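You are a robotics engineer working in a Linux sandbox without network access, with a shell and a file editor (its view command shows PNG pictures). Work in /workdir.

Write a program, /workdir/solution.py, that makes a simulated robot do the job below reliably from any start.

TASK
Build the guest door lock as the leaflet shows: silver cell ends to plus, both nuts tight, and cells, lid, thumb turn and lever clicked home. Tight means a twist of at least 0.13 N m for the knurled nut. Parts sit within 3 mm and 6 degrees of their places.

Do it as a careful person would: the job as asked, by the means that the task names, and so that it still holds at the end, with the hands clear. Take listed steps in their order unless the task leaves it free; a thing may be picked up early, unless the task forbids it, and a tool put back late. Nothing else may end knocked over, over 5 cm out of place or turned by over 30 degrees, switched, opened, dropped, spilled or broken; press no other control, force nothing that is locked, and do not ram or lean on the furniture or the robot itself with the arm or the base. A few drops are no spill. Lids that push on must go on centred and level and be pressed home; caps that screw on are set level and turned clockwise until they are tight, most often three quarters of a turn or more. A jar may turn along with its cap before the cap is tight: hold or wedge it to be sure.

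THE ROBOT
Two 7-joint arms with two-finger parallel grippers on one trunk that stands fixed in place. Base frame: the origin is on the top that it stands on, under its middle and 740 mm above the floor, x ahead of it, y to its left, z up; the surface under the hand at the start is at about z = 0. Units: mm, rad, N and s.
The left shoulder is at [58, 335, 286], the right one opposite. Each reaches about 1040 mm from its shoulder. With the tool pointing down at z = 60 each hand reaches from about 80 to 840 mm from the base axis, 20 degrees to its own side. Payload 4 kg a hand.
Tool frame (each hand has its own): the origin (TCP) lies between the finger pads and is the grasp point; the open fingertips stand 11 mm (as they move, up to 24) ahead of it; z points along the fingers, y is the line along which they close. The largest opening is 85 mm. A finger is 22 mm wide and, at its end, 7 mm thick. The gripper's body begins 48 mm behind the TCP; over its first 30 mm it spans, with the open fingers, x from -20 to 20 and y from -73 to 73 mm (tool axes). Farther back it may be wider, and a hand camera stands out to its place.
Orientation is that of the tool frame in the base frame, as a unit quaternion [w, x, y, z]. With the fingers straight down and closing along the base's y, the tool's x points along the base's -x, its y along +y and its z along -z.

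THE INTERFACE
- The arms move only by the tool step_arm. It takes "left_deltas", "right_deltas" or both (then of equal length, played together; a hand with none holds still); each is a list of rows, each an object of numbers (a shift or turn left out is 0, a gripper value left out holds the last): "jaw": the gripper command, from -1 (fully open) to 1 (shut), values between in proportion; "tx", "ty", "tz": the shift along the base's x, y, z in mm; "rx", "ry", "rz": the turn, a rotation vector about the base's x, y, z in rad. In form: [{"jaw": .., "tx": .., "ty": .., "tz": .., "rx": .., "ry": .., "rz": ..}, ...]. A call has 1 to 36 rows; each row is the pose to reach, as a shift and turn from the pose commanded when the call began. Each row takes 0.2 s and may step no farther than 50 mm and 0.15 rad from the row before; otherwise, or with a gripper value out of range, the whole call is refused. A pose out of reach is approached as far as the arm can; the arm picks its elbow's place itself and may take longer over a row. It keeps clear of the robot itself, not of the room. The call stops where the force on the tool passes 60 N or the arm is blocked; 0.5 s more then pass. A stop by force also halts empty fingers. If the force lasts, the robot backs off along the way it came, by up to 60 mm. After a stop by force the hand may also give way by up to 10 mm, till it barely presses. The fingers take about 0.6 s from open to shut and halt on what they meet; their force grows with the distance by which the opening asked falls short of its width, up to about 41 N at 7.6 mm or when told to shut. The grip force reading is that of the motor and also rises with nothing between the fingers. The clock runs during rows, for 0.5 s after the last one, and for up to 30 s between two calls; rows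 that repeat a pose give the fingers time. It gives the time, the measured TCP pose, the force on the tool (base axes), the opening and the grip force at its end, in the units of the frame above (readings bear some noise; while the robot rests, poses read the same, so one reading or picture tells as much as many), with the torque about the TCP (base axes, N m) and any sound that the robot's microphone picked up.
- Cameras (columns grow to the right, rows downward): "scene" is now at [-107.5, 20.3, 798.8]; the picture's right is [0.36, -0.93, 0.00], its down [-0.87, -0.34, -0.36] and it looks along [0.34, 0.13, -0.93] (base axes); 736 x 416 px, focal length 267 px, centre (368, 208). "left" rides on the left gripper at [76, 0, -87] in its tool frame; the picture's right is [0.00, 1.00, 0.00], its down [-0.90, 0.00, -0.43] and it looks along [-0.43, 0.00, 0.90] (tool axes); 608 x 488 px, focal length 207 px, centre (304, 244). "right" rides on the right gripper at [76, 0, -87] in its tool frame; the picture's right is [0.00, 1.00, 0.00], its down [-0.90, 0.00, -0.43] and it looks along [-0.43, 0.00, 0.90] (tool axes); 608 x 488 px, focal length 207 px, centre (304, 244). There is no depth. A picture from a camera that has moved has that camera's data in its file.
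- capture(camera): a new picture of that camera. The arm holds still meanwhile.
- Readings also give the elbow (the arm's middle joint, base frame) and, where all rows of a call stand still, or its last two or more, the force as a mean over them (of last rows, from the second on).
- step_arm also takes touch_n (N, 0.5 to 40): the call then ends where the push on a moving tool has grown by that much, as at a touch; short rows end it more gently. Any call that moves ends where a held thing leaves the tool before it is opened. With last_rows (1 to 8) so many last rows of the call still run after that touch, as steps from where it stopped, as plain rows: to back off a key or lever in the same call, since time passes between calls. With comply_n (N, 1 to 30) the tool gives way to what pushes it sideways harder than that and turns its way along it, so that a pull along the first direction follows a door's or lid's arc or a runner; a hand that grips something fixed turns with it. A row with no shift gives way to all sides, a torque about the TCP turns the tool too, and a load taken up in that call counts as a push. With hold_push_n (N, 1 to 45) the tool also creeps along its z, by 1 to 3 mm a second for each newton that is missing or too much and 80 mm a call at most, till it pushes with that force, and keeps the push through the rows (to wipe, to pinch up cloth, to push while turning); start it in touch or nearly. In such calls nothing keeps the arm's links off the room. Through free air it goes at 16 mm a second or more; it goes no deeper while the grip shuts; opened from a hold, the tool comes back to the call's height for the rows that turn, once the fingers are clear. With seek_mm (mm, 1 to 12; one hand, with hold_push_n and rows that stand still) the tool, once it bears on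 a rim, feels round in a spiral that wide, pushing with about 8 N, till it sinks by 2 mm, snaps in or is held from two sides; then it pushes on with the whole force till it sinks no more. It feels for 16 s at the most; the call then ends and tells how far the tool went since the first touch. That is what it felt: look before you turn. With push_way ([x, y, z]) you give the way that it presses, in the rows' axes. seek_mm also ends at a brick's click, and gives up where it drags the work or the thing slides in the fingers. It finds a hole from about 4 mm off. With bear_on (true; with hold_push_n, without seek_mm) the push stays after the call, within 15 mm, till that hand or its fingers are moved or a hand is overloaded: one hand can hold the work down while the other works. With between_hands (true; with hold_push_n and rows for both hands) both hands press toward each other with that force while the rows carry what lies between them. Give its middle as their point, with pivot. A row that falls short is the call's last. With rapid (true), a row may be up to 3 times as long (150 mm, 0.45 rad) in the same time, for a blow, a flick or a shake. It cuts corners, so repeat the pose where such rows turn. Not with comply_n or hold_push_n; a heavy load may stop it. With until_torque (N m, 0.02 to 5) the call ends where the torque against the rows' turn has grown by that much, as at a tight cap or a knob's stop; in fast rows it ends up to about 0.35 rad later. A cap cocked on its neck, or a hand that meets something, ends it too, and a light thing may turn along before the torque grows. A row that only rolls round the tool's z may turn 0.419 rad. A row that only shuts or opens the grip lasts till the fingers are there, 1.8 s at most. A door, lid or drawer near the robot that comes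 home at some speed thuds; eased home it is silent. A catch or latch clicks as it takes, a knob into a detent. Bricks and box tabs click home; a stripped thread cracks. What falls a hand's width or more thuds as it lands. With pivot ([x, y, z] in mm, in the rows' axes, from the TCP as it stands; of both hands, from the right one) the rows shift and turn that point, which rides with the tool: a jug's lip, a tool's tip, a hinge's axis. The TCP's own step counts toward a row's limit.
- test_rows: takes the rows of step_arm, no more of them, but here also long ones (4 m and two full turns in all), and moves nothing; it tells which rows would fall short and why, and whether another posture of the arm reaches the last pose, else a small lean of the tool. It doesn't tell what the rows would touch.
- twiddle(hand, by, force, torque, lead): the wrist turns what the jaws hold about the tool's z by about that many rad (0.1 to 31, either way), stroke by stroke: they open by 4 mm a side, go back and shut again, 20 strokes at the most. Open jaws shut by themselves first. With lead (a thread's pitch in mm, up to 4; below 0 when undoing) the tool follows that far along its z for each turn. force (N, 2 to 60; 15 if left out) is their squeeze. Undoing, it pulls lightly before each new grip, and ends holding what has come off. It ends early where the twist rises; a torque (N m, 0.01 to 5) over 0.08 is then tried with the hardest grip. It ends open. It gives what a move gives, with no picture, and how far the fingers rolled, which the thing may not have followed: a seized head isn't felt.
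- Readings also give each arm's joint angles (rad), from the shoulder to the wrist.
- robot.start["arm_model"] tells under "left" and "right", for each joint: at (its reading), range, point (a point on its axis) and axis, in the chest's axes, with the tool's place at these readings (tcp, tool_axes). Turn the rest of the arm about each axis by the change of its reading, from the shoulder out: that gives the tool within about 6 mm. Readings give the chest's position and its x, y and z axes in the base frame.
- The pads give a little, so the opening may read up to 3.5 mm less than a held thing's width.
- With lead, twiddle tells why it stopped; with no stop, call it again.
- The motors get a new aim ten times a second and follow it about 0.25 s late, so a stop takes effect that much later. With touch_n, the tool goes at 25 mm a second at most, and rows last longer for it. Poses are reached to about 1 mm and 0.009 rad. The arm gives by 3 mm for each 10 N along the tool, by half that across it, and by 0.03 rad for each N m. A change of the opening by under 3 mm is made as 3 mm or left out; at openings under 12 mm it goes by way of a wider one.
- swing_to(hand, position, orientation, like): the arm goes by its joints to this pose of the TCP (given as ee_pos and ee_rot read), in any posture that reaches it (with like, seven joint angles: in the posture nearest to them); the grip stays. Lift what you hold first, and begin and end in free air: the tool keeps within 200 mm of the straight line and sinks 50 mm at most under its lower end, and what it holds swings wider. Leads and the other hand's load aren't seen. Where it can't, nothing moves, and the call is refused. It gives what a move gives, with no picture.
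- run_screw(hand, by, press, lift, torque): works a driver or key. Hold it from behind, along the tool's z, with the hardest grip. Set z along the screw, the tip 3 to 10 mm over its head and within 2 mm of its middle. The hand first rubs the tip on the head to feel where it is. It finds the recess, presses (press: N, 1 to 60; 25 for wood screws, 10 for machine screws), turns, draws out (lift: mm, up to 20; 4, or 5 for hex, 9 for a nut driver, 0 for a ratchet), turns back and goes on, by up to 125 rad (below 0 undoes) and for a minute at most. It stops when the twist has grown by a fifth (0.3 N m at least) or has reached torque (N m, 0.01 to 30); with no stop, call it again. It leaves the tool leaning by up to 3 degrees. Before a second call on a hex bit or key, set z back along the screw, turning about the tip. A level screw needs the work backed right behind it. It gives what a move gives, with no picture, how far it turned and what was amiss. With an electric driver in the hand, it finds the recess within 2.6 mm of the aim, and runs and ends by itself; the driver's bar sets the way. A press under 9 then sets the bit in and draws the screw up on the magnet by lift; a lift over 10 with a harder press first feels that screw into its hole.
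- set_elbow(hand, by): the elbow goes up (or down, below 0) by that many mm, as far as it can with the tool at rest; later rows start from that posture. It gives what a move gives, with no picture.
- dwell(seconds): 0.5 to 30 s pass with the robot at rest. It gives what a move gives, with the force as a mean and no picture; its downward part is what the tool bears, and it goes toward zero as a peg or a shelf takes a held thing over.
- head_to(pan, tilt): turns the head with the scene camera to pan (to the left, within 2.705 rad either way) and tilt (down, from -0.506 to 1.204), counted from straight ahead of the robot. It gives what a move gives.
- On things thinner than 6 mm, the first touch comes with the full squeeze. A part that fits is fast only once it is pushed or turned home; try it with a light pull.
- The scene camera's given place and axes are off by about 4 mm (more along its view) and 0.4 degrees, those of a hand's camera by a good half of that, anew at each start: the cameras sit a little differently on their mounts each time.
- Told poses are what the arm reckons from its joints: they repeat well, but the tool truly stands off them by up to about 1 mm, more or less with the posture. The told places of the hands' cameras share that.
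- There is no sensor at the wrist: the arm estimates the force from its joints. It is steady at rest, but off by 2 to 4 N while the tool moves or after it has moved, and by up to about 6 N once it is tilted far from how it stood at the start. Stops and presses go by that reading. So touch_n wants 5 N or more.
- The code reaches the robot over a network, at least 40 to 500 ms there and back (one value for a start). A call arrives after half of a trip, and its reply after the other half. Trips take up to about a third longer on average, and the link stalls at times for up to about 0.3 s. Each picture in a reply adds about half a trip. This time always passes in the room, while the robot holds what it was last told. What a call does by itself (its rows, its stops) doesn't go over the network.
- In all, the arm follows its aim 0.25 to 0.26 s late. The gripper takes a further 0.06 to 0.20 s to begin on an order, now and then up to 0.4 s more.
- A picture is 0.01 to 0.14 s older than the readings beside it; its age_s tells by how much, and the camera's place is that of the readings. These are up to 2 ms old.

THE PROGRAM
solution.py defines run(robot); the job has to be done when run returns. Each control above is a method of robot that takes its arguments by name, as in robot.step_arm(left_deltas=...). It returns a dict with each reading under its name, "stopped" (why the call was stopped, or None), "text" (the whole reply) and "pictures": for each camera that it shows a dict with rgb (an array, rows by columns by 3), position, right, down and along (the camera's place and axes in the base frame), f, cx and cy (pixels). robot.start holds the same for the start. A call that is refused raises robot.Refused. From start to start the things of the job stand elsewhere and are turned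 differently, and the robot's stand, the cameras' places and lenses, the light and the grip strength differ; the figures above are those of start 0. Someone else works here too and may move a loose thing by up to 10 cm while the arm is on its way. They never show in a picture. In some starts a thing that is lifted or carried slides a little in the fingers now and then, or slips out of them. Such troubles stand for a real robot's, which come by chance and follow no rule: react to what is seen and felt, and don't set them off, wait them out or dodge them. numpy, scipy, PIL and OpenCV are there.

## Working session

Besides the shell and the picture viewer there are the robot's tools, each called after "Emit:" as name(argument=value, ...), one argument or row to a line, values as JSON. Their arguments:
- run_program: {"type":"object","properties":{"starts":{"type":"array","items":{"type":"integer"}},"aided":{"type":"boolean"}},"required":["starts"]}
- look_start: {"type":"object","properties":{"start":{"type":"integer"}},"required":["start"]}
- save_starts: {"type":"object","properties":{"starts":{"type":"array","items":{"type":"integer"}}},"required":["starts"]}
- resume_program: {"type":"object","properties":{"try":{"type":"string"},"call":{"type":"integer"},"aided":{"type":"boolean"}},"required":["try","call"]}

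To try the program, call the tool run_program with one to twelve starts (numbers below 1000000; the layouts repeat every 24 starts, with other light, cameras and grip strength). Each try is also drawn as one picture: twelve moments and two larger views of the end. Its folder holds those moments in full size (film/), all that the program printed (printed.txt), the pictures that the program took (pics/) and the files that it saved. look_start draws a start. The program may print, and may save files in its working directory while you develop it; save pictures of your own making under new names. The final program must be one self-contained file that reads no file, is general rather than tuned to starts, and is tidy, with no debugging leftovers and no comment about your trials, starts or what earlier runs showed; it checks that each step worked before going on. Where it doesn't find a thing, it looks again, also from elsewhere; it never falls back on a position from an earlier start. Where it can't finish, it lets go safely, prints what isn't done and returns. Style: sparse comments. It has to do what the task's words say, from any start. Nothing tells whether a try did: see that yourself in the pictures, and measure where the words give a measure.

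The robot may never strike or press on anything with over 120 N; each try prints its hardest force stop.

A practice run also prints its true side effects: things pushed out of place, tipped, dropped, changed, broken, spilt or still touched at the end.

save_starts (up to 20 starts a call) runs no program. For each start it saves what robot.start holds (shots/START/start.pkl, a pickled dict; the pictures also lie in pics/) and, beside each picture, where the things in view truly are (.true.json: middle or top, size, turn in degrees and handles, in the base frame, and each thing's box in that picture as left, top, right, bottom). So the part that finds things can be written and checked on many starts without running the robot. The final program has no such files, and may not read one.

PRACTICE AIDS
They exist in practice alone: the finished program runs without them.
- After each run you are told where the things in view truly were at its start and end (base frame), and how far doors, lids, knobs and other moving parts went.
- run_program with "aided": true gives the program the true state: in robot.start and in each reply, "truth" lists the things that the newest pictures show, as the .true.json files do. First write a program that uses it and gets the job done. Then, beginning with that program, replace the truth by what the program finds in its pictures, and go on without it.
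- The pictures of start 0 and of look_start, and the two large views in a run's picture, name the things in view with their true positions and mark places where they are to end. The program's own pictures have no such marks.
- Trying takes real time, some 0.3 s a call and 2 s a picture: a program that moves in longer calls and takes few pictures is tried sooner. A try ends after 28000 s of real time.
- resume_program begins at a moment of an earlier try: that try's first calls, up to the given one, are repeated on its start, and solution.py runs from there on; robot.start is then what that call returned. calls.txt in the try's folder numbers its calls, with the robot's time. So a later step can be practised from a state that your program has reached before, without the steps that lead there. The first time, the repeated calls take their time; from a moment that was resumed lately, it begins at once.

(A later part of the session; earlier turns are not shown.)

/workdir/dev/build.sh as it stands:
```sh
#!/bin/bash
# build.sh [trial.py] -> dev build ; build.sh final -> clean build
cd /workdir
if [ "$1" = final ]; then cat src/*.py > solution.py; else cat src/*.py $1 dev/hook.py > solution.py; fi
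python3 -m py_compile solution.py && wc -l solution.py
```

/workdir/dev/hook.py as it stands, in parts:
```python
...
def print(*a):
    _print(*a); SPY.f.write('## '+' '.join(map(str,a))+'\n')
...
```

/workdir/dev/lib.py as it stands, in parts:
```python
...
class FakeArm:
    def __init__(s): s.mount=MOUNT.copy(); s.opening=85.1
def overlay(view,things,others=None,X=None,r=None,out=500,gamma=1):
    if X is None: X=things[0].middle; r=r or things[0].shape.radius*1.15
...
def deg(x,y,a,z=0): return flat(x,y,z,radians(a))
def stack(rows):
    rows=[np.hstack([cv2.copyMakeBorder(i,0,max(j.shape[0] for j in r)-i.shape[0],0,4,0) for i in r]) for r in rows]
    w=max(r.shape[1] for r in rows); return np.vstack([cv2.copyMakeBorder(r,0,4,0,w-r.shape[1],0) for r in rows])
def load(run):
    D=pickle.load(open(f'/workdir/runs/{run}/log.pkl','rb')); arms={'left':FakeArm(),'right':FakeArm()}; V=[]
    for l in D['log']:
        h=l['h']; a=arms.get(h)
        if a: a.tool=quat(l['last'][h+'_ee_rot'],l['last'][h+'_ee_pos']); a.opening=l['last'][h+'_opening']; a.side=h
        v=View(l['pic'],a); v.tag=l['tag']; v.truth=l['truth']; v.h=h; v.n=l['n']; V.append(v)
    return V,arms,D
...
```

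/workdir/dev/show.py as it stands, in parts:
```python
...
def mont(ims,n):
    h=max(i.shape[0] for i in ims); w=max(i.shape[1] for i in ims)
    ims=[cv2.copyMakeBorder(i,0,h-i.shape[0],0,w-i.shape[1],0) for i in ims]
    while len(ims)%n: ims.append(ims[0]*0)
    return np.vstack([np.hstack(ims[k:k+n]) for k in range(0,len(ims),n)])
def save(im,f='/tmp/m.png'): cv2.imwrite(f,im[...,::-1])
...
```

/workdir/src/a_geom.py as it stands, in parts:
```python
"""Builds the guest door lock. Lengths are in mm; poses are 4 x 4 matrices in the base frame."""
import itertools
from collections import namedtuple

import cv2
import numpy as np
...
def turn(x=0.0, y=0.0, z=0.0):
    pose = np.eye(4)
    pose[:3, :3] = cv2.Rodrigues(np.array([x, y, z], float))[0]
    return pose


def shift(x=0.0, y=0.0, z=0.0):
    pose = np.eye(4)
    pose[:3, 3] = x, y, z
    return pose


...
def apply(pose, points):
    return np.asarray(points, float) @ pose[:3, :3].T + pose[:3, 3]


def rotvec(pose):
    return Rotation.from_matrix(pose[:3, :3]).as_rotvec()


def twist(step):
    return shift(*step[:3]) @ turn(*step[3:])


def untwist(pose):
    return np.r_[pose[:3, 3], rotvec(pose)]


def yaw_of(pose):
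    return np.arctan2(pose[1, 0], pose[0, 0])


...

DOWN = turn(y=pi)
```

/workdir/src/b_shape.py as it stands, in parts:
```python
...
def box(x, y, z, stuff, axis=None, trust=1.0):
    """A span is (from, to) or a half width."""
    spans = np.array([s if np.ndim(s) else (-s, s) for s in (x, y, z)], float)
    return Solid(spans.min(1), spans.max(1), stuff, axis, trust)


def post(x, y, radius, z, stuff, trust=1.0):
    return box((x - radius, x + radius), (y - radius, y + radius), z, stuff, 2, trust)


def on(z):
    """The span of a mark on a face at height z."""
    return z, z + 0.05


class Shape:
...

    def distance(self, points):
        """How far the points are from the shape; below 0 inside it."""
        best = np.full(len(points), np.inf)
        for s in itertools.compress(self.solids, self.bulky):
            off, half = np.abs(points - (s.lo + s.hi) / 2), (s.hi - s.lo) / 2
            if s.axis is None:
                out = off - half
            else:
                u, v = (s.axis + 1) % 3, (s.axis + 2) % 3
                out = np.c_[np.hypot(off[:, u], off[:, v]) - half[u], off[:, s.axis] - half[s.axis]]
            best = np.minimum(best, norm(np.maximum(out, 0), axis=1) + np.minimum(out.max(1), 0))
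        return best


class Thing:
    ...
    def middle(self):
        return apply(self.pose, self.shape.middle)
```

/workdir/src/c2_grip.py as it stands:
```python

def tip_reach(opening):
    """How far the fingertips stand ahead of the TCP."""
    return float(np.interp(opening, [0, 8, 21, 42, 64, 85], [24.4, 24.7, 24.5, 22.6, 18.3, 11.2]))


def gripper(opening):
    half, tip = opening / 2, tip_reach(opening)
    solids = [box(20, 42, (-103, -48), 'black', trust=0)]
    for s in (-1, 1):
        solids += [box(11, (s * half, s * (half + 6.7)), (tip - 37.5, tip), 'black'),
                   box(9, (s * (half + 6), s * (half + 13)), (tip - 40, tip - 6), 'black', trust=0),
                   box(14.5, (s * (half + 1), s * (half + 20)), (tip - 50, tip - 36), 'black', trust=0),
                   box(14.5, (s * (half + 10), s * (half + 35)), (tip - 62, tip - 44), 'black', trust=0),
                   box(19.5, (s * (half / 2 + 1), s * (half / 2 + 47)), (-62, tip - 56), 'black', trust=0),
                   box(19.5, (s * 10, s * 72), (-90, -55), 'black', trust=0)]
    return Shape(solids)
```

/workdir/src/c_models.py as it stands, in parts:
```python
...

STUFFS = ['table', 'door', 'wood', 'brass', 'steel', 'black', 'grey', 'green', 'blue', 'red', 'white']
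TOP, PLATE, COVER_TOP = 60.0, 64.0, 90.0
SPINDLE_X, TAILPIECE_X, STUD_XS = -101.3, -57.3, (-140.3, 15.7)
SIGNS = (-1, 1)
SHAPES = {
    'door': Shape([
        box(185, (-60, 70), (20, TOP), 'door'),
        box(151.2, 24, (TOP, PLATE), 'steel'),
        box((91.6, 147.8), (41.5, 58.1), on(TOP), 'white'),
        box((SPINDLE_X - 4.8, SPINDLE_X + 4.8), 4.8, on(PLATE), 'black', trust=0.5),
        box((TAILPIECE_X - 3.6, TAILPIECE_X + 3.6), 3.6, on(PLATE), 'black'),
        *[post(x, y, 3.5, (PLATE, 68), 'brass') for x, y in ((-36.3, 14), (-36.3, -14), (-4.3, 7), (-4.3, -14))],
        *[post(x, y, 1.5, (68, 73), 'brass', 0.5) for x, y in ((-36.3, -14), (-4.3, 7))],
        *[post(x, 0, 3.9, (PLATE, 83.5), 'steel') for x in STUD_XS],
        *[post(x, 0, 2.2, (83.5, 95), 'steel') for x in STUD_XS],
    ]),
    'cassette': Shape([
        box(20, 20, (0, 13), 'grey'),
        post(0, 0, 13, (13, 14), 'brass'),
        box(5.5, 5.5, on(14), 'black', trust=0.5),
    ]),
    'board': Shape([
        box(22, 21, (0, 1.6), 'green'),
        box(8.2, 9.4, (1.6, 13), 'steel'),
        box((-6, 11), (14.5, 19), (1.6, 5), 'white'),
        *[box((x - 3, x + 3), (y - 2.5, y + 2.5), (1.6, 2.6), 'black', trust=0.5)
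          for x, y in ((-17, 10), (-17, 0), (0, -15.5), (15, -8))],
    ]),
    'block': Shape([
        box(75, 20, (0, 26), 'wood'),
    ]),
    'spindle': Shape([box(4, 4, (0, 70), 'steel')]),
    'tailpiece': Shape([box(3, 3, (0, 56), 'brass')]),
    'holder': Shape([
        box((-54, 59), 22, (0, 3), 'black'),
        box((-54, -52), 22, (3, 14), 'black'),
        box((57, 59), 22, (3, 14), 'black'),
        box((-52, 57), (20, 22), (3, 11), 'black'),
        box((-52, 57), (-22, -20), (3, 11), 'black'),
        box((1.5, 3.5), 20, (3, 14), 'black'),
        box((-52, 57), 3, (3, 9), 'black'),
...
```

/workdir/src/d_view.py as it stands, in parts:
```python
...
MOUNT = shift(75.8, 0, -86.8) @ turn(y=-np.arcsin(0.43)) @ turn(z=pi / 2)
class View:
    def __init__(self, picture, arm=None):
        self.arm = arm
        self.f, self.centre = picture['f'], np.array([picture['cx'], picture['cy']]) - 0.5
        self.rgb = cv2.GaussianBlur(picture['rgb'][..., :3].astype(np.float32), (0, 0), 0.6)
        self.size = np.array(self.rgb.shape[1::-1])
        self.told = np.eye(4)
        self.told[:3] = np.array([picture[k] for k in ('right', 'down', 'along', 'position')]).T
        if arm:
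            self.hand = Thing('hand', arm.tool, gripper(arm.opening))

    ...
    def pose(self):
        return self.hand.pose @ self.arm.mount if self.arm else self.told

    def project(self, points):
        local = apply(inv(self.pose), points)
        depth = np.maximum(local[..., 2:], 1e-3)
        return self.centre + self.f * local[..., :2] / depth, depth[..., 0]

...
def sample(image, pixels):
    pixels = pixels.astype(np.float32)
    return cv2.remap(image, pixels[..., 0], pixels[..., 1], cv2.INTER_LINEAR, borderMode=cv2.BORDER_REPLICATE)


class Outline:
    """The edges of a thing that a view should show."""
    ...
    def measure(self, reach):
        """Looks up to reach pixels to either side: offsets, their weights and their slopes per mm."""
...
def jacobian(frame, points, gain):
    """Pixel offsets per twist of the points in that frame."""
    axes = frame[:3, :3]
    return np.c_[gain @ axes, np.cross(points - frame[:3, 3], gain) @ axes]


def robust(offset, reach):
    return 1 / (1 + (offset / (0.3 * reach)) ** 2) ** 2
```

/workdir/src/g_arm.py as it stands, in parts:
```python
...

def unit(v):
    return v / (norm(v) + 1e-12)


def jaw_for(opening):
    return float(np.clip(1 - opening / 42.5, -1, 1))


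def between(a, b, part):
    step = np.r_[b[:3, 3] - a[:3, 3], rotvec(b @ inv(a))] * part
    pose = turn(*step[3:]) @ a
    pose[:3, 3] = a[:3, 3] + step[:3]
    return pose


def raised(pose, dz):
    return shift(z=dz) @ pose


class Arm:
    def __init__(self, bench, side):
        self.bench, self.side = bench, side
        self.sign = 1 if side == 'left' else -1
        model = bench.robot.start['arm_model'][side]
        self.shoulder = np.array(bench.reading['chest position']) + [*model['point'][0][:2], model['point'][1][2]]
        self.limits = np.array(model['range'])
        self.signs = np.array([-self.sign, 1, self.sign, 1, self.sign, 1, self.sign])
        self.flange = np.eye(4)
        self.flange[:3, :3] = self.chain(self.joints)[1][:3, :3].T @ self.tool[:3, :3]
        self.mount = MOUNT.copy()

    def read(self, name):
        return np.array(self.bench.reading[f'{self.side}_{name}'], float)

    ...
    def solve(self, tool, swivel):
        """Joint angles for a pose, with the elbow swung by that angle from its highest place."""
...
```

View /tmp/m.png

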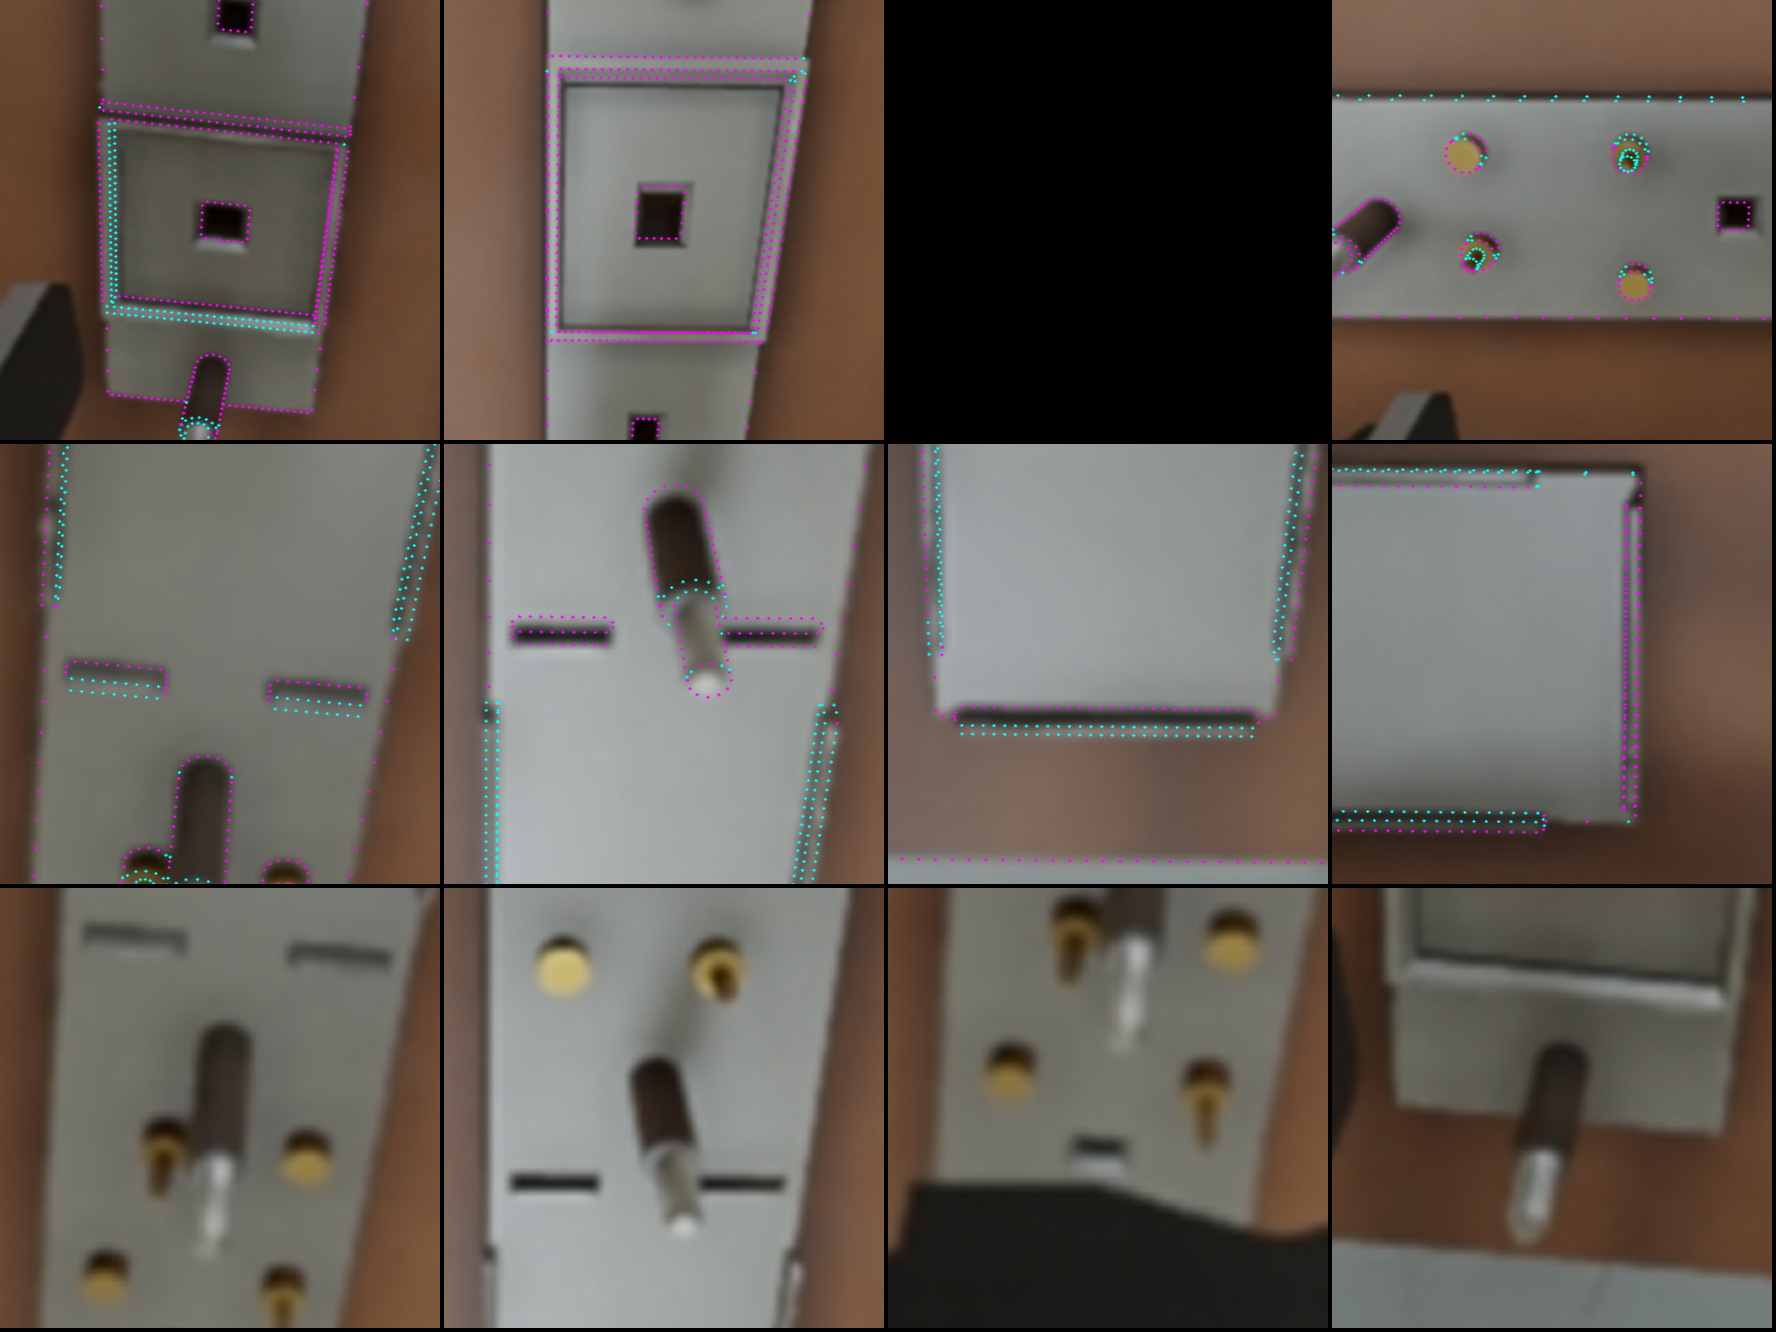

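```bash
cd /workdir/dev; ./p <<'EOF'
import PIL.Image as I
a=[np.array(I.open(f).convert('RGB')) for f in ('../runs/007_start10/film/00_0s.png','../runs/007_start10/film/06_123s.png','../runs/007_start4/film/00_0s.png')]
print([i.shape for i in a])
V,arms,D=load('007_start10')
save(stack([a[:2],[u8(V[3]),u8(V[10]),u8(V[9])]]))
for s in range(12):
    st=pickle.load(open(f'../shots/{s}/start.pkl','rb'))
    v=View(st['pictures']['scene'])
    X,Y=np.meshgrid(np.arange(150,450,3.),np.arange(-650,350,3.),indexing='ij')
    im=sample(v.rgb,v.project(np.stack([X,Y,X*0+62],-1))[0]); w=np.median(im.reshape(-1,3),0); l=np.log((im+8)/(w+8))
    m=((l[...,0]-l[...,1]>.35)&(l[...,1]-l[...,2]<.4)).astype('f4')
    k=cv2.blur(m,(123,43)); i=np.unravel_index(k.argmax(),k.shape)
    print(s,X[i],Y[i],'%.2f'%k.max(),w,st['left_ee_pos'],st['left_elbow'],st['right_ee_pos'],st['head pan, tilt'])
print(st['arm_model']['left']['range'])
EOF
```

```text
[(400, 640, 3), (400, 640, 3), (400, 640, 3)]
0 279.0 49.0 0.51 [129.05 125.78 117.94] [348.1, 522.1, 372.7] [89.2, 345.1, 705.0] [375.2, 31.6, 258.0] [0.368, 1.201]
1 294.0 -50.0 0.57 [101.11  97.75  87.75] [480.1, 425.8, 284.6] [203.8, 304.0, 680.9] [373.2, -42.8, 347.2] [-0.091, 1.086]
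2 285.0 -353.0 0.44 [110.56 109.48 106.54] [459.3, 23.0, 363.3] [211.9, 217.0, 662.0] [371.1, -447.3, 338.3] [-0.55, 1.072]
3 294.0 -44.0 0.48 [130.04 132.93 128.03] [463.1, 389.6, 307.2] [169.0, 306.9, 692.1] [375.0, -28.6, 339.1] [-0.239, 1.009]
4 243.0 -2.0 0.38 [123.3  121.02 114.11] [498.8, 418.7, 323.1] [215.0, 289.0, 675.1] [375.9, -14.6, 282.6] [0.045, 1.065]
5 243.0 -209.0 0.45 [122.51 121.58 113.57] [435.0, 149.2, 286.7] [199.1, 337.1, 683.0] [430.3, -162.0, 290.0] [-0.099, 1.126]
6 297.0 -251.0 0.50 [136.42 143.72 141.42] [458.6, 38.5, 382.9] [216.0, 237.9, 666.1] [425.7, -338.2, 325.1] [-0.497, 1.108]
7 243.0 -104.0 0.40 [107.79 105.74 100.64] [506.3, 370.0, 319.6] [217.0, 251.9, 668.0] [374.8, -34.7, 348.7] [-0.25, 1.093]
8 246.0 -302.0 0.04 [147.36 141.26 128.79] [455.4, -64.6, 387.5] [239.1, 150.9, 621.8] [365.3, -509.7, 330.7] [-0.679, 1.077]
9 288.0 -155.0 0.43 [135.   112.86  94.2 ] [395.3, 235.4, 300.0] [236.1, 506.8, 625.0] [373.9, -41.5, 292.3] [-0.19, 1.126]
10 288.0 -350.0 0.26 [103.9  110.08 110.35] [540.2, -60.3, 282.1] [313.1, 157.0, 574.0] [384.3, -495.2, 309.6] [-0.339, 0.993]
11 291.0 -260.0 0.43 [125.16 127.63 120.92] [542.3, -33.3, 290.6] [308.0, 177.1, 588.9] [397.7, -466.9, 349.2] [-0.368, 1.115]
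[[-3.05433, 3.05433], [-2.19911, 2.19911], [-3.05433, 3.05433], [0.03491, 2.53073], [-3.05433, 3.05433], [-2.04204, 2.04204], [-3.05433, 3.05433]]
```

View /tmp/m.png

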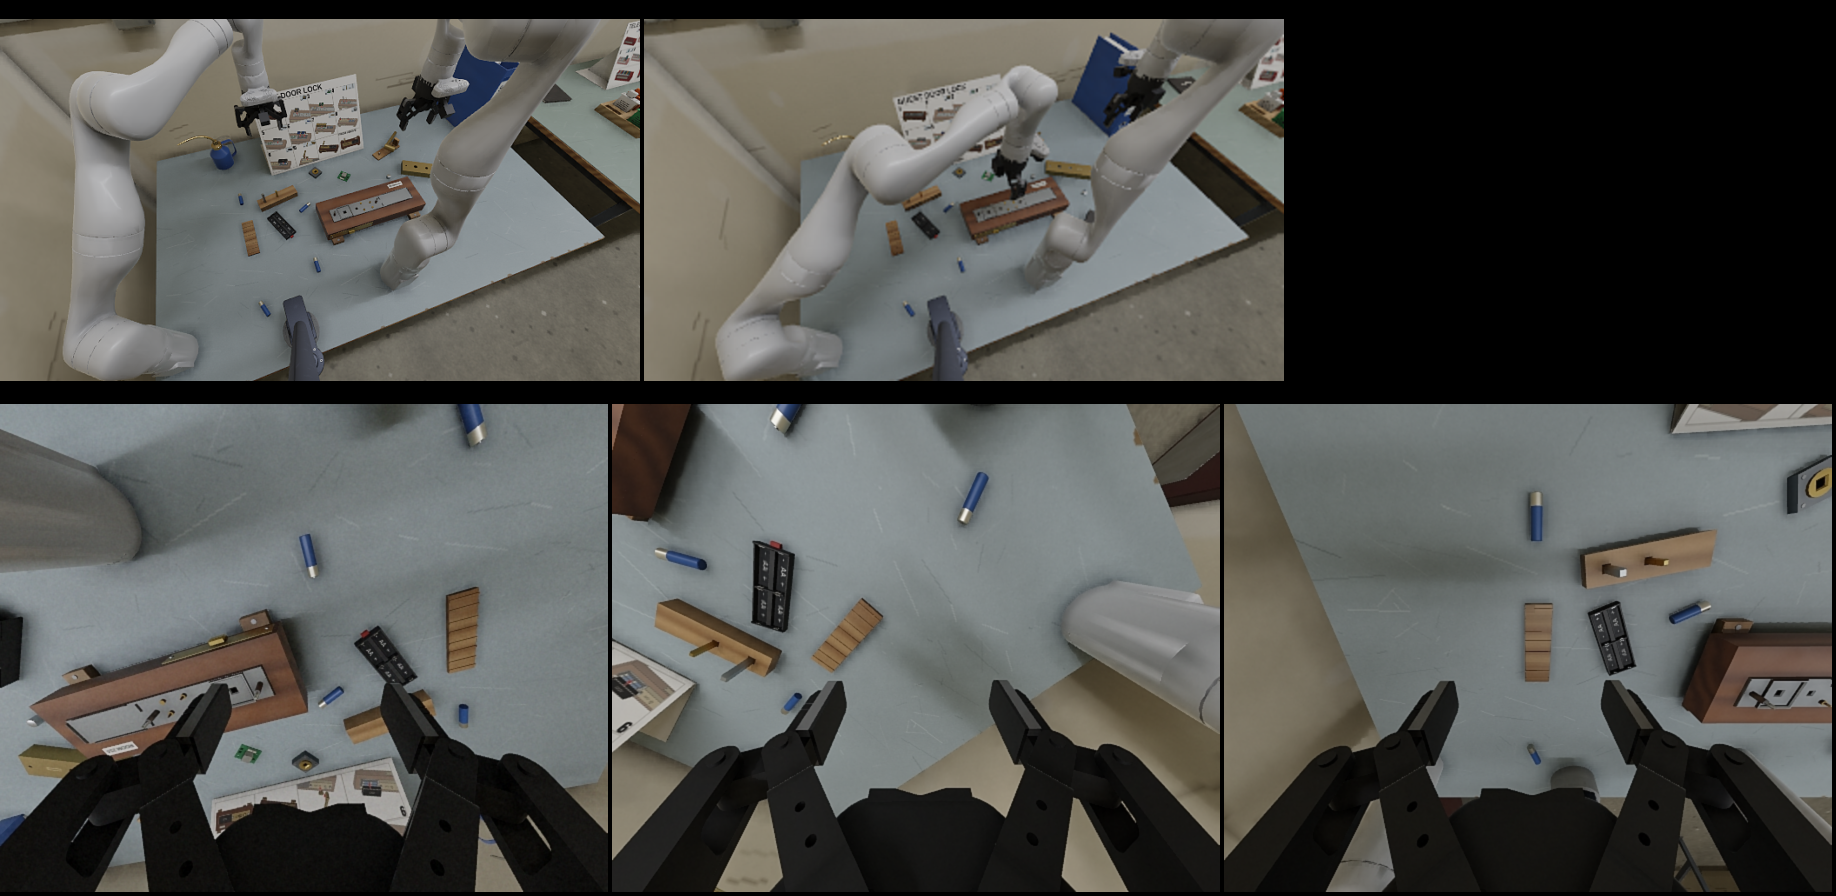

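```bash
cd /workdir; cat > dev/t_up.py <<'EOF'

def run(robot):
    for pan,tilt in ((0,0.1),(1.3,0.1),(-1.3,0.1),(0,-.5)):
        robot.head_to(pan=pan,tilt=tilt); robot.capture(camera='scene')
EOF
dev/build.sh dev/t_up.py
```

```text
559 solution.py
```

Emit:
run_program(
  starts=[8],
  aided=true,
)

```text
start 8: the program ran to its end; ended at 11 s after 8 calls; force stops 0; side effects: none; picture: runs/008_start8/film.png
truly, at the start (base frame, mm): spring cassette middle [407.0, -234.0, 7.0], turned 34.0 degrees; lock circuit board middle [443.0, -96.0, 7.0], turned 102.0 degrees; square spindle middle [318.0, 65.0, 41.0], turned -96.0 degrees; brass tailpiece middle [313.0, 15.0, 34.0], turned -96.0 degrees; cell holder middle [199.0, 60.0, 7.0], turned 11.0 degrees; lock cover middle [268.0, -524.0, 13.0], turned -3.0 degrees; lock cell middle [70.0, -160.0, 7.0], turned 101.0 degrees; lock cell middle [337.0, 241.0, 7.0], turned 154.0 degrees; lock cell middle [445.0, 128.0, 7.0], turned 47.0 degrees; lock cell middle [170.0, 230.0, 7.0], turned -84.0 degrees; knurled nut middle [37.0, -425.0, 7.0], turned 174.0 degrees; knurled nut middle [402.0, -451.0, 7.0], turned 85.0 degrees; battery lid middle [62.0, -659.0, 13.0], turned -117.0 degrees; thumb turn middle [161.0, -763.0, 11.0], turned 127.0 degrees; door lever middle [389.0, -733.0, 11.0], turned 146.0 degrees; lever rest middle [445.0, -550.0, 20.0], turned -180.0 degrees
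truly, at the end (base frame, mm): spring cassette middle [407.0, -234.0, 7.0], turned 34.0 degrees; lock circuit board middle [443.0, -96.0, 7.0], turned 102.0 degrees; square spindle middle [318.0, 65.0, 41.0], turned -96.0 degrees; brass tailpiece middle [313.0, 15.0, 34.0], turned -96.0 degrees; cell holder middle [199.0, 60.0, 7.0], turned 11.0 degrees; lock cover middle [268.0, -524.0, 13.0], turned -3.0 degrees; lock cell middle [337.0, 241.0, 7.0], turned 154.0 degrees; lock cell middle [445.0, 128.0, 7.0], turned 47.0 degrees; lock cell middle [170.0, 230.0, 7.0], turned -84.0 degrees; knurled nut middle [402.0, -451.0, 7.0], turned 85.0 degrees; battery lid middle [62.0, -659.0, 13.0], turned -117.0 degrees; thumb turn middle [161.0, -763.0, 11.0], turned 127.0 degrees; door lever middle [389.0, -733.0, 11.0], turned 146.0 degrees; lever rest middle [445.0, -550.0, 20.0], turned -180.0 degrees; leaflet middle [603.0, -154.0, 133.0], turned -83.0 degrees; spindle block middle [313.0, 15.0, 13.0], turned -96.0 degrees
real 11 s, cpu 0 s
```

```bash
cd /workdir/dev; ./p <<'EOF'
V,arms,D=load('008_start8')
save(mont([u8(v) for v in V]+[D['start']['pictures']['scene']['rgb'][...,:3]],2))
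EOF
```

```text
(no output)
```

View /tmp/m.png

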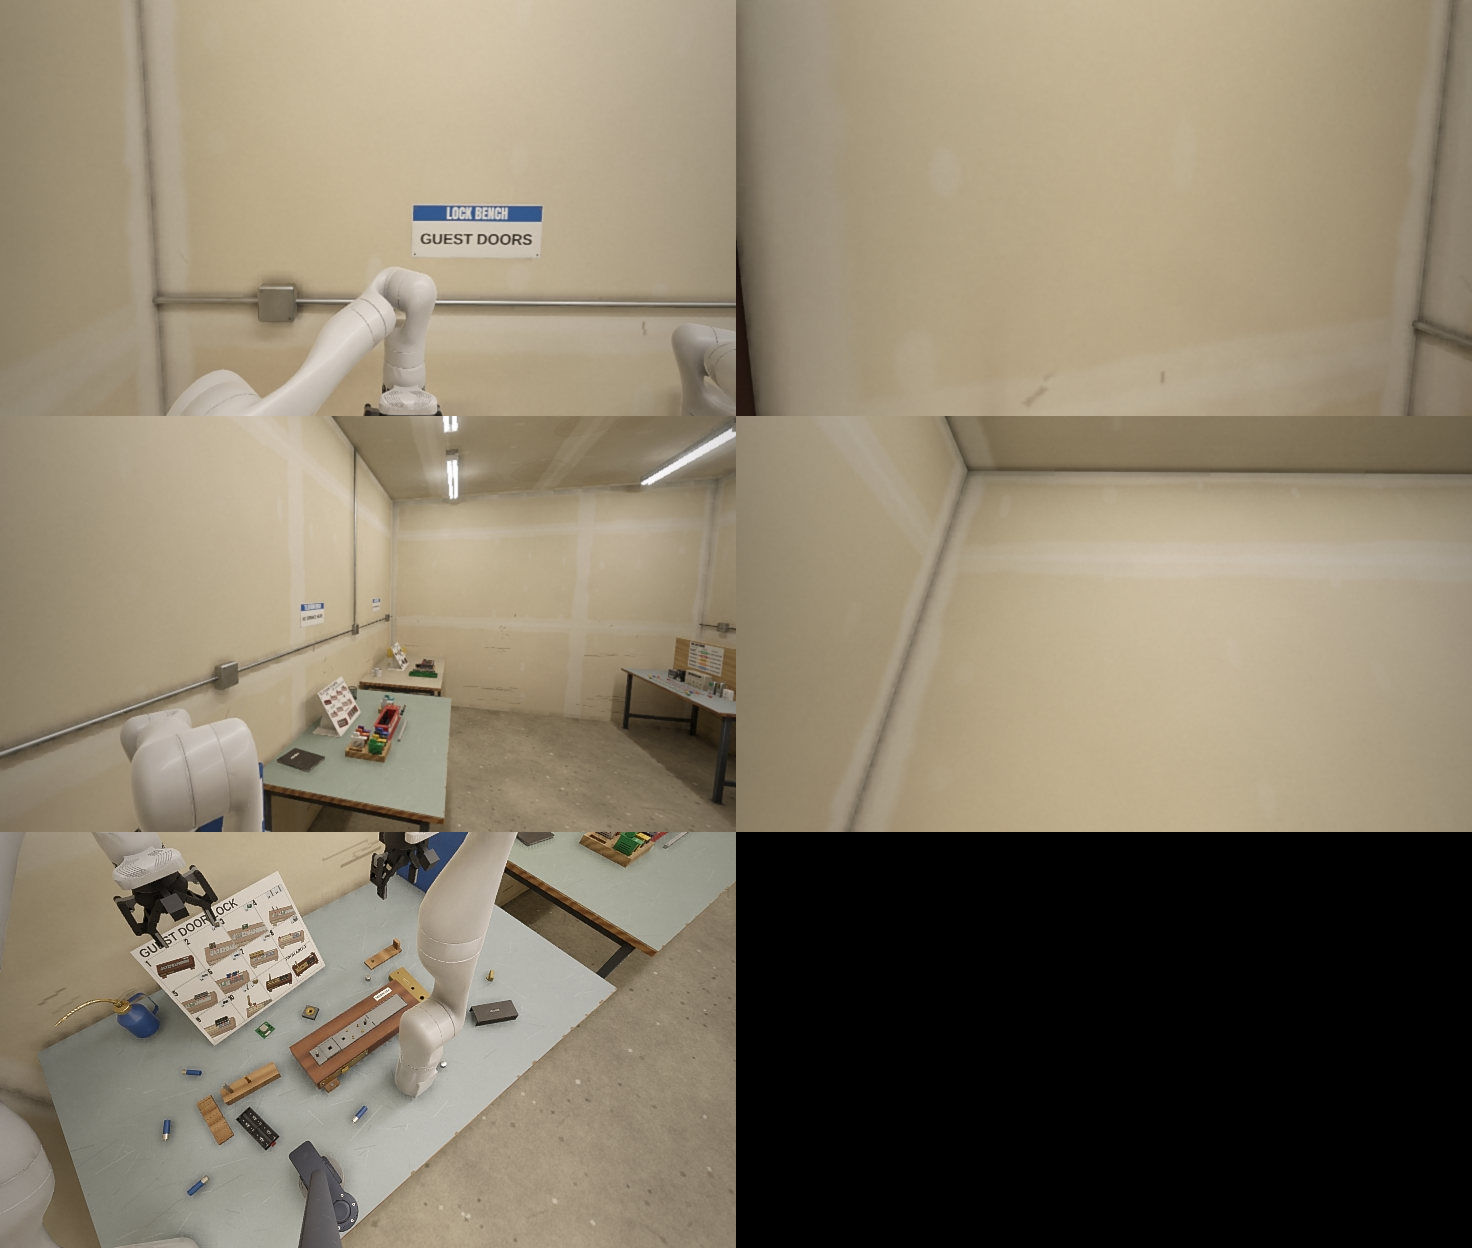

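```bash
cd /workdir; python3 - <<'EOF'
s=open('src/c_models.py').read()
s=s[:s.index("STUFFS")]+'''STUFFS = ['table', 'door', 'wood', 'brass', 'steel', 'black', 'grey', 'green', 'blue', 'red', 'white']
TOP, PLATE, COVER_TOP = 60.0, 64.0, 90.0
SPINDLE_X, TAILPIECE_X, STUD_XS = -101.4, -57.4, (-140.5, 15.6)
SIGNS = (-1, 1)
SHAPES = {
    'door': Shape([
        box(185, (-60, 70), (20, TOP), 'door'),
        box(151.4, 24, (TOP, PLATE), 'steel'),
        box((91.7, 148.3), (41.7, 58.3), on(TOP), 'white'),
        *[box((s * 108, s * 142), (-77, 87), (0, 20), 'wood', trust=0) for s in SIGNS],
        box((-115, -40), (-72, -60), (30, 50), 'brass', trust=0),
        box((SPINDLE_X - 24, SPINDLE_X + 24), 24, (PLATE, 68), 'steel', trust=0),
        *[box((48, 138), (s * 22.5, s * 24), (PLATE, 67.5), 'steel', trust=0) for s in SIGNS],
        *[post(x, y, 3.45, (PLATE, 68), 'brass') for x, y in ((-36.4, 14), (-36.4, -14), (-4.4, 7), (-4.4, -14))],
        *[post(x, y, 1.5, (68, 73), 'brass', 0) for x, y in ((-36.4, -14), (-4.4, 7))],
        *[post(x, 0, 3.9, (PLATE, 83.3), 'steel') for x in STUD_XS],
        *[post(x, 0, 2.3, (83.3, 95), 'steel', 0.3) for x in STUD_XS],
    ]),
    'cassette': Shape([
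        box(20, 20, (0, 12), 'grey'),
        post(0, 0, 13, (12, 14), 'brass'),
        box(5.7, 5.7, on(14), 'black', trust=0.2),
    ]),
    'board': Shape([
        box(22, 21, (0, 1.5), 'green'),
        box(8.9, 9.8, (1.5, 12.6), 'steel'),
        box((-6, 11.6), (14.4, 18.8), (1.5, 5), 'white'),
        *[box((x - 3, x + 3), (y - 2.5, y + 2.5), (1.5, 2.6), 'black', trust=0.7)
          for x, y in ((-17, 10), (-17, 0), (0, -16), (15, -8))],
    ]),
    'block': Shape([box(75, 20, (0, 26), 'wood')]),
    'spindle': Shape([box(4, 4, (0, 70), 'steel')]),
    'tailpiece': Shape([box(3, 3, (0, 56), 'brass')]),
    'holder': Shape([
        box((-53.5, 58.5), 22, (0, 2.4), 'black'),
        *[box((2.5 + s * 54.2, 2.5 + s * 56), 22, (2.4, 13.6), 'black') for s in SIGNS],
        *[box((-51.7, 56.7), (s * 19.8, s * 22), (2.4, 11.4), 'black') for s in SIGNS],
        box((1.5, 3.5), 19.8, (2.4, 13.4), 'black', trust=0.5),
        box((-51.7, 56.7), 3, (2.4, 10.2), 'black', trust=0.5),
        box((-58.5, -53.5), 6, (0, 6.5), 'red'),
    ]),
    'cell': Shape([
        box((-25, 12), 7, (0, 14), 'blue', 0),
        box((12, 25), 7, (0, 14), 'steel', 0),
    ]),
    'cell rest': Shape([box(66, 20, (0, 9), 'wood')]),
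    'cover': Shape([
        box(91.5, 28, (0, 26), 'brass'),
        *[post(x, 0, radius, on(26), 'black') for x, radius in ((-76.7, 2.7), (-38.4, 6.9), (5.6, 5.4), (79.3, 2.9))],
    ]),
    'nut': Shape([
        post(0, 0, 8.9, (0, 11.5), 'steel'),
        post(0, 0, 7.6, (11.5, 13.3), 'steel', 0.3),
    ], spacing=0.8),
    'lid': Shape([box(62.7, 27.8, (0, 26), 'grey')]),
    'thumb turn': Shape([
        post(0, 0, 11.8, (0, 6), 'brass'),
        box(17, 6.1, (6, 20.8), 'brass'),
        box(15.8, 4.8, (20.8, 22), 'brass', trust=0.3),
    ]),
    'lever': Shape([
        post(0, 0, 12.8, (0, 44.6), 'brass'),
        box(9.8, (5, 113), (35, 42.4), 'brass'),
        box(6.3, (5, 115), (32.2, 44.7), 'brass'),
    ]),
    'lever rest': Shape([
        box(20, 67, (0, 8), 'wood'),
        box(12, (53.5, 66.5), (8, 40), 'wood'),
        box(3, (-49.5, -43.5), (8, 20), 'steel'),
    ]),
}
'''
open('src/c_models.py','w').write(s)

open('src/c2_grip.py','w').write('''

def tip_reach(opening):
    """How far the fingertips stand ahead of the TCP."""
    return float(np.interp(opening, [0, 8, 21, 42, 64, 85], [24.4, 24.7, 24.5, 22.6, 18.3, 11.2]))


@functools.cache
def gripper(opening):
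    half, tip = opening / 2, tip_reach(opening)
    solids = [box(20, 42, (-103, -48), 'black', trust=0),
              box((-55, -20), 18, (-125, -85), 'black', trust=0),
              box((60, 99), 18, (-135, -88), 'black', trust=0),
              box((-45, 85), 50, (-178, -133), 'white', trust=0),
              post(0, 0, 40, (-135, -100), 'black', 0),
              post(0, 0, 46, (-310, -178), 'white', 0)]
    for s in SIGNS:
        solids += [box(11, (s * half, s * (half + 6.7)), (tip - 37.5, tip), 'black'),
                   box(9, (s * (half + 6), s * (half + 13)), (tip - 40, tip - 6), 'black', trust=0),
                   box(14.5, (s * (half + 1), s * (half + 20)), (tip - 50, tip - 36), 'black', trust=0),
                   box(14.5, (s * (half + 10), s * (half + 35)), (tip - 62, tip - 44), 'black', trust=0),
                   box(19.5, (s * (half / 2 + 1), s * (half / 2 + 47)), (-62, tip - 56), 'black', trust=0),
                   box(19.5, (s * 10, s * 72), (-90, -55), 'black', trust=0)]
    return Shape(solids)
''')
s=open('src/a_geom.py').read()
s=s.replace("import itertools\n","import functools\nimport itertools\n")
s=s.replace('''DOWN = turn(y=pi)
''','''def unit(v):
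    return v / (norm(v) + 1e-12)


def raised(pose, dz):
    return shift(z=dz) @ pose


def angle_between(a, b):
    return norm(rotvec(a @ inv(b)))


DOWN = turn(y=pi)
''')
open('src/a_geom.py','w').write(s)

s=open('src/b_shape.py').read()
s=s.replace('''    def distance(self, points):''','''    @functools.cached_property
    def skin(self):
        """Points on the surface, closer together on small solids."""
        found = []
        for s in itertools.compress(self.solids, self.bulky):
            half = (s.hi - s.lo) / 2
            spacing = np.clip(np.median(half) / 2.2, 3, 10)
            grid = np.meshgrid(*[np.linspace(-1, 1, int(2 * h / spacing) + 2) for h in half])
            points = np.stack(grid, -1).reshape(-1, 3)
            points = points[np.abs(points).max(1) == 1]
            if s.axis is not None:
                across = [k for k in range(3) if k != s.axis]
                points[:, across] /= np.maximum(norm(points[:, across], axis=1), 1)[:, None]
            found.append(s.lo + (1 + points) * half)
        points = np.vstack(found)
        return points[self.distance(points) > -0.3]

    def distance(self, points):''')
s=s.replace('''        return apply(self.pose, self.shape.middle)
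''','''        return apply(self.pose, self.shape.middle)

    @property
    def skin(self):
        return apply(self.pose, self.shape.skin)

    def gap(self, points, enough=15.0):
        """The least distance from the points, as far as it is under enough."""
        local = apply(inv(self.pose), points)
        local = local[((local > self.shape.low - enough) & (local < self.shape.high + enough)).all(1)]
        return min(enough, self.shape.distance(local).min()) if len(local) else enough
''')
open('src/b_shape.py','w').write(s)

s=open('src/d_view.py').read()
s=s.replace("gripper(arm.opening))","gripper(round(arm.opening, 1)))").replace("self.arm.mount","self.arm.camera.pose")
s+='''

# A freedom in a fit: the mover's pose may twist in the frame, by about sigma along and about each axis.
Play = namedtuple('Play', 'mover frame sigma')


def play(mover, frame, along, about):
    return Play(mover, frame, np.r_[np.broadcast_to(along, 3), np.broadcast_to(about, 3)] + 1e-6)


def fit(things, views, others, plays, reaches=(4, 3, 2, 1.5, 1.5)):
    """Moves things, hands and cameras until the things' edges lie on those in the pictures."""
    firsts = [p.mover.pose for p in plays]
    sigma = np.concatenate([p.sigma for p in plays])
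    state = np.zeros(len(sigma))
    for count, reach in enumerate(reaches):
        if count % 2 == 0:
            outlines = [Outline(t, v, things + others) for v in views for t in things
                        if t.kind != 'hand' or t is v.hand]
        matrix, vector = np.diag(sigma ** -2), -state / sigma ** 2
        for outline in outlines:
            if len(outline.points) < 3:
                continue
            view = outline.view
            world, offset, clear, gain = outline.measure(reach)
            slopes = np.zeros((len(world), len(sigma)))
            for k, (mover, frame, _) in enumerate(plays):
                sign = (mover is outline.thing) - (mover is view.hand)
                if view.arm and mover is view.arm.camera:
                    sign, frame = -1, view.hand.pose @ frame
                if sign:
                    slopes[:, 6 * k:6 * k + 6] = sign * jacobian(frame, world, gain)
            weight = outline.weight * clear * robust(offset, reach) / 0.5 ** 2
            matrix += slopes.T @ (slopes * weight[:, None])
            vector += slopes.T @ (weight * offset)
        state += np.linalg.solve(matrix, vector)
        for (mover, frame, _), first, step in zip(plays, firsts, state.reshape(-1, 6)):
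            mover.pose = frame @ twist(step) @ inv(frame) @ first
    return state.reshape(-1, 6)


def edge_support(thing, views, others):
    """The share of the thing's edges that the views show where they should be."""
    found = expected = 0.0
    for view in views:
        outline = Outline(thing, view, others)
        if len(outline.points) >= 3:
            _, offset, clear, _ = outline.measure(2)
            found += outline.weight @ (clear * robust(offset, 3))
            expected += outline.weight.sum()
    return found / (expected + 3)
'''
s=s.replace("        if arm:\n            self.hand = Thing('hand', arm.tool, gripper(round(arm.opening, 1)))","        self.hand = Thing('hand', arm.tool, gripper(round(arm.opening, 1))) if arm else None")
open('src/d_view.py','w').write(s)
s=open('src/g_arm.py').read()
s=s.replace('''def unit(v):
    return v / (norm(v) + 1e-12)


''','').replace('''def raised(pose, dz):
    return shift(z=dz) @ pose


''','').replace("self.mount = MOUNT.copy()","self.camera = SimpleNamespace(pose=MOUNT)")
open('src/g_arm.py','w').write(s)
s=open('src/a_geom.py').read().replace("from collections import namedtuple\n","from collections import namedtuple\nfrom types import SimpleNamespace\n"); open('src/a_geom.py','w').write(s)
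s=open('dev/lib.py').read()
s=s.replace("    def __init__(s): s.mount=MOUNT.copy(); s.opening=85.1\n","    def __init__(s): s.camera=SimpleNamespace(pose=MOUNT.copy()); s.opening=85.1\n    mount=property(lambda s:s.camera.pose,lambda s,v:setattr(s.camera,'pose',v))\n")
open('dev/lib.py','w').write(s)
EOF
cd dev; ./p <<'EOF'
import time
print(len(gripper(40.).skin))
for run,p0 in (('007_start10',(288,-350)),('007_start4',(243,-2))):
  V,arms,D=load(run)
  d=Thing('door',deg(*p0,-90))
  for h in ('right','left'):
    vs=[v for v in V if v.h==h and v.tag=='door']; t0=time.time()
    fit([d],vs,[],[play(d,d.pose,(10,10,0),(0,0,.05)),play(arms[h].camera,MOUNT,(2,2,3),.004)],(10,8,6,5,4,3))
    st=fit([d]+[v.hand for v in vs],vs,[],[play(d,d.pose,(10,10,0),(0,0,.05)),play(arms[h].camera,MOUNT,(2,2,3),.004)]+[play(v.hand,v.hand.pose,.4,.001) for v in vs],(3,2,1.5,1.5))
    print(run,h,len(vs),d.pose[:3,3],np.degrees(yaw_of(d.pose)),untwist(inv(MOUNT)@arms[h].mount)*[1,1,1,1e3,1e3,1e3],edge_support(d,vs,[]),time.time()-t0); print(st[2:]*[1,1,1,1e3,1e3,1e3])
V,arms,D=load('007_start10'); arms['right'].mount=MOUNT@twist([-.9,-.7,5.2,0,-.0013,.0039])
d=Thing('door',deg(294,-350,-90.36),Shape([s._replace(trust=1) for s in SHAPES['door'].solids]))
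save(stack([[overlay(V[3],[d],X=apply(d.pose,[0,-60,30]),r=200,out=900),overlay(V[21],[d],X=apply(d.pose,[125,75,20]),r=50,out=450),overlay(V[23],[d],X=apply(d.pose,[125,75,20]),r=50,out=450)]]))
EOF
```

```text
2858
007_start10 right 4 [ 287.84 -349.28   -0.  ] -90.88502106510647 [-0.27 -1.26  3.57 -0.05 -2.53 -3.85] 0.20478596512885305 0.7951498031616211
[[-0.28  0.02  0.03  0.1  -0.01  0.28]
 [-0.12  0.03 -0.06 -0.14  0.13 -0.33]
 [-0.29  0.03  0.14  0.21 -0.27 -0.43]
 [-0.13  0.02 -0.1  -0.24  0.04  0.15]]
007_start10 left 2 [ 289.42 -350.34    0.  ] -91.09541335935951 [-0.93  1.78  0.92  7.03  1.72 -3.53] 0.23201373773983763 0.3284876346588135
[[-0.29 -0.19  0.09  0.21 -0.   -0.15]
 [-0.19  0.29  0.08 -0.56  0.12  0.01]]
007_start4 right 4 [245.07  -0.61   0.  ] -90.2348035011664 [ 0.25  0.82  3.73 -0.62 -6.02 -0.95] 0.7495400117055302 0.7810864448547363
[[-0.25  0.05  0.72  0.57 -0.49  0.16]
 [ 0.1  -0.28  0.56  0.25  0.33 -0.04]
 [-0.05  0.2   0.38  0.35 -0.16 -0.04]
 [-0.05 -0.08  0.51 -0.55  0.18 -0.34]]
007_start4 left 4 [245.18  -0.18   0.  ] -90.15432848461315 [-0.11 -1.64  1.42 -2.2  -3.8   1.75] 0.7614776333846469 0.7836027145385742
[[-0.2   0.04  0.38  0.76 -0.16  0.01]
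 [ 0.31 -0.03  0.41 -0.14 -0.51 -0.36]
 [-0.24  0.32  0.29  0.05 -0.55 -0.31]
 [ 0.04 -0.08  0.52 -0.22  0.99  0.42]]Traceback (most recent call last):
  File "/workdir/dev/_snip1917.py", line 14, in <module>
    save(stack([[overlay(V[3],[d],X=apply(d.pose,[0,-60,30]),r=200,out=900),overlay(V[21],[d],X=apply(d.pose,[125,75,20]),r=50,out=450),overlay(V[23],[d],X=apply(d.pose,[125,75,20]),r=50,out=450)]]))
                 ~~~~~~~^^^^^^^^^^^^^^^^^^^^^^^^^^^^^^^^^^^^^^^^^^^^^^^^^^^
  File "/workdir/dev/lib.py", line 18, in overlay
    o=Outline(t,view,others if others is not None else things)
  File "/workdir/src/d_view.py", line 82, in __init__
    weight *= np.where(lone, 1, 0.15) * np.where(stuff[1] == stuff[2], 0.4, 1)
numpy._core._exceptions._UFuncOutputCastingError: Cannot cast ufunc 'multiply' output from dtype('float64') to dtype('int64') with casting rule 'same_kind'
```

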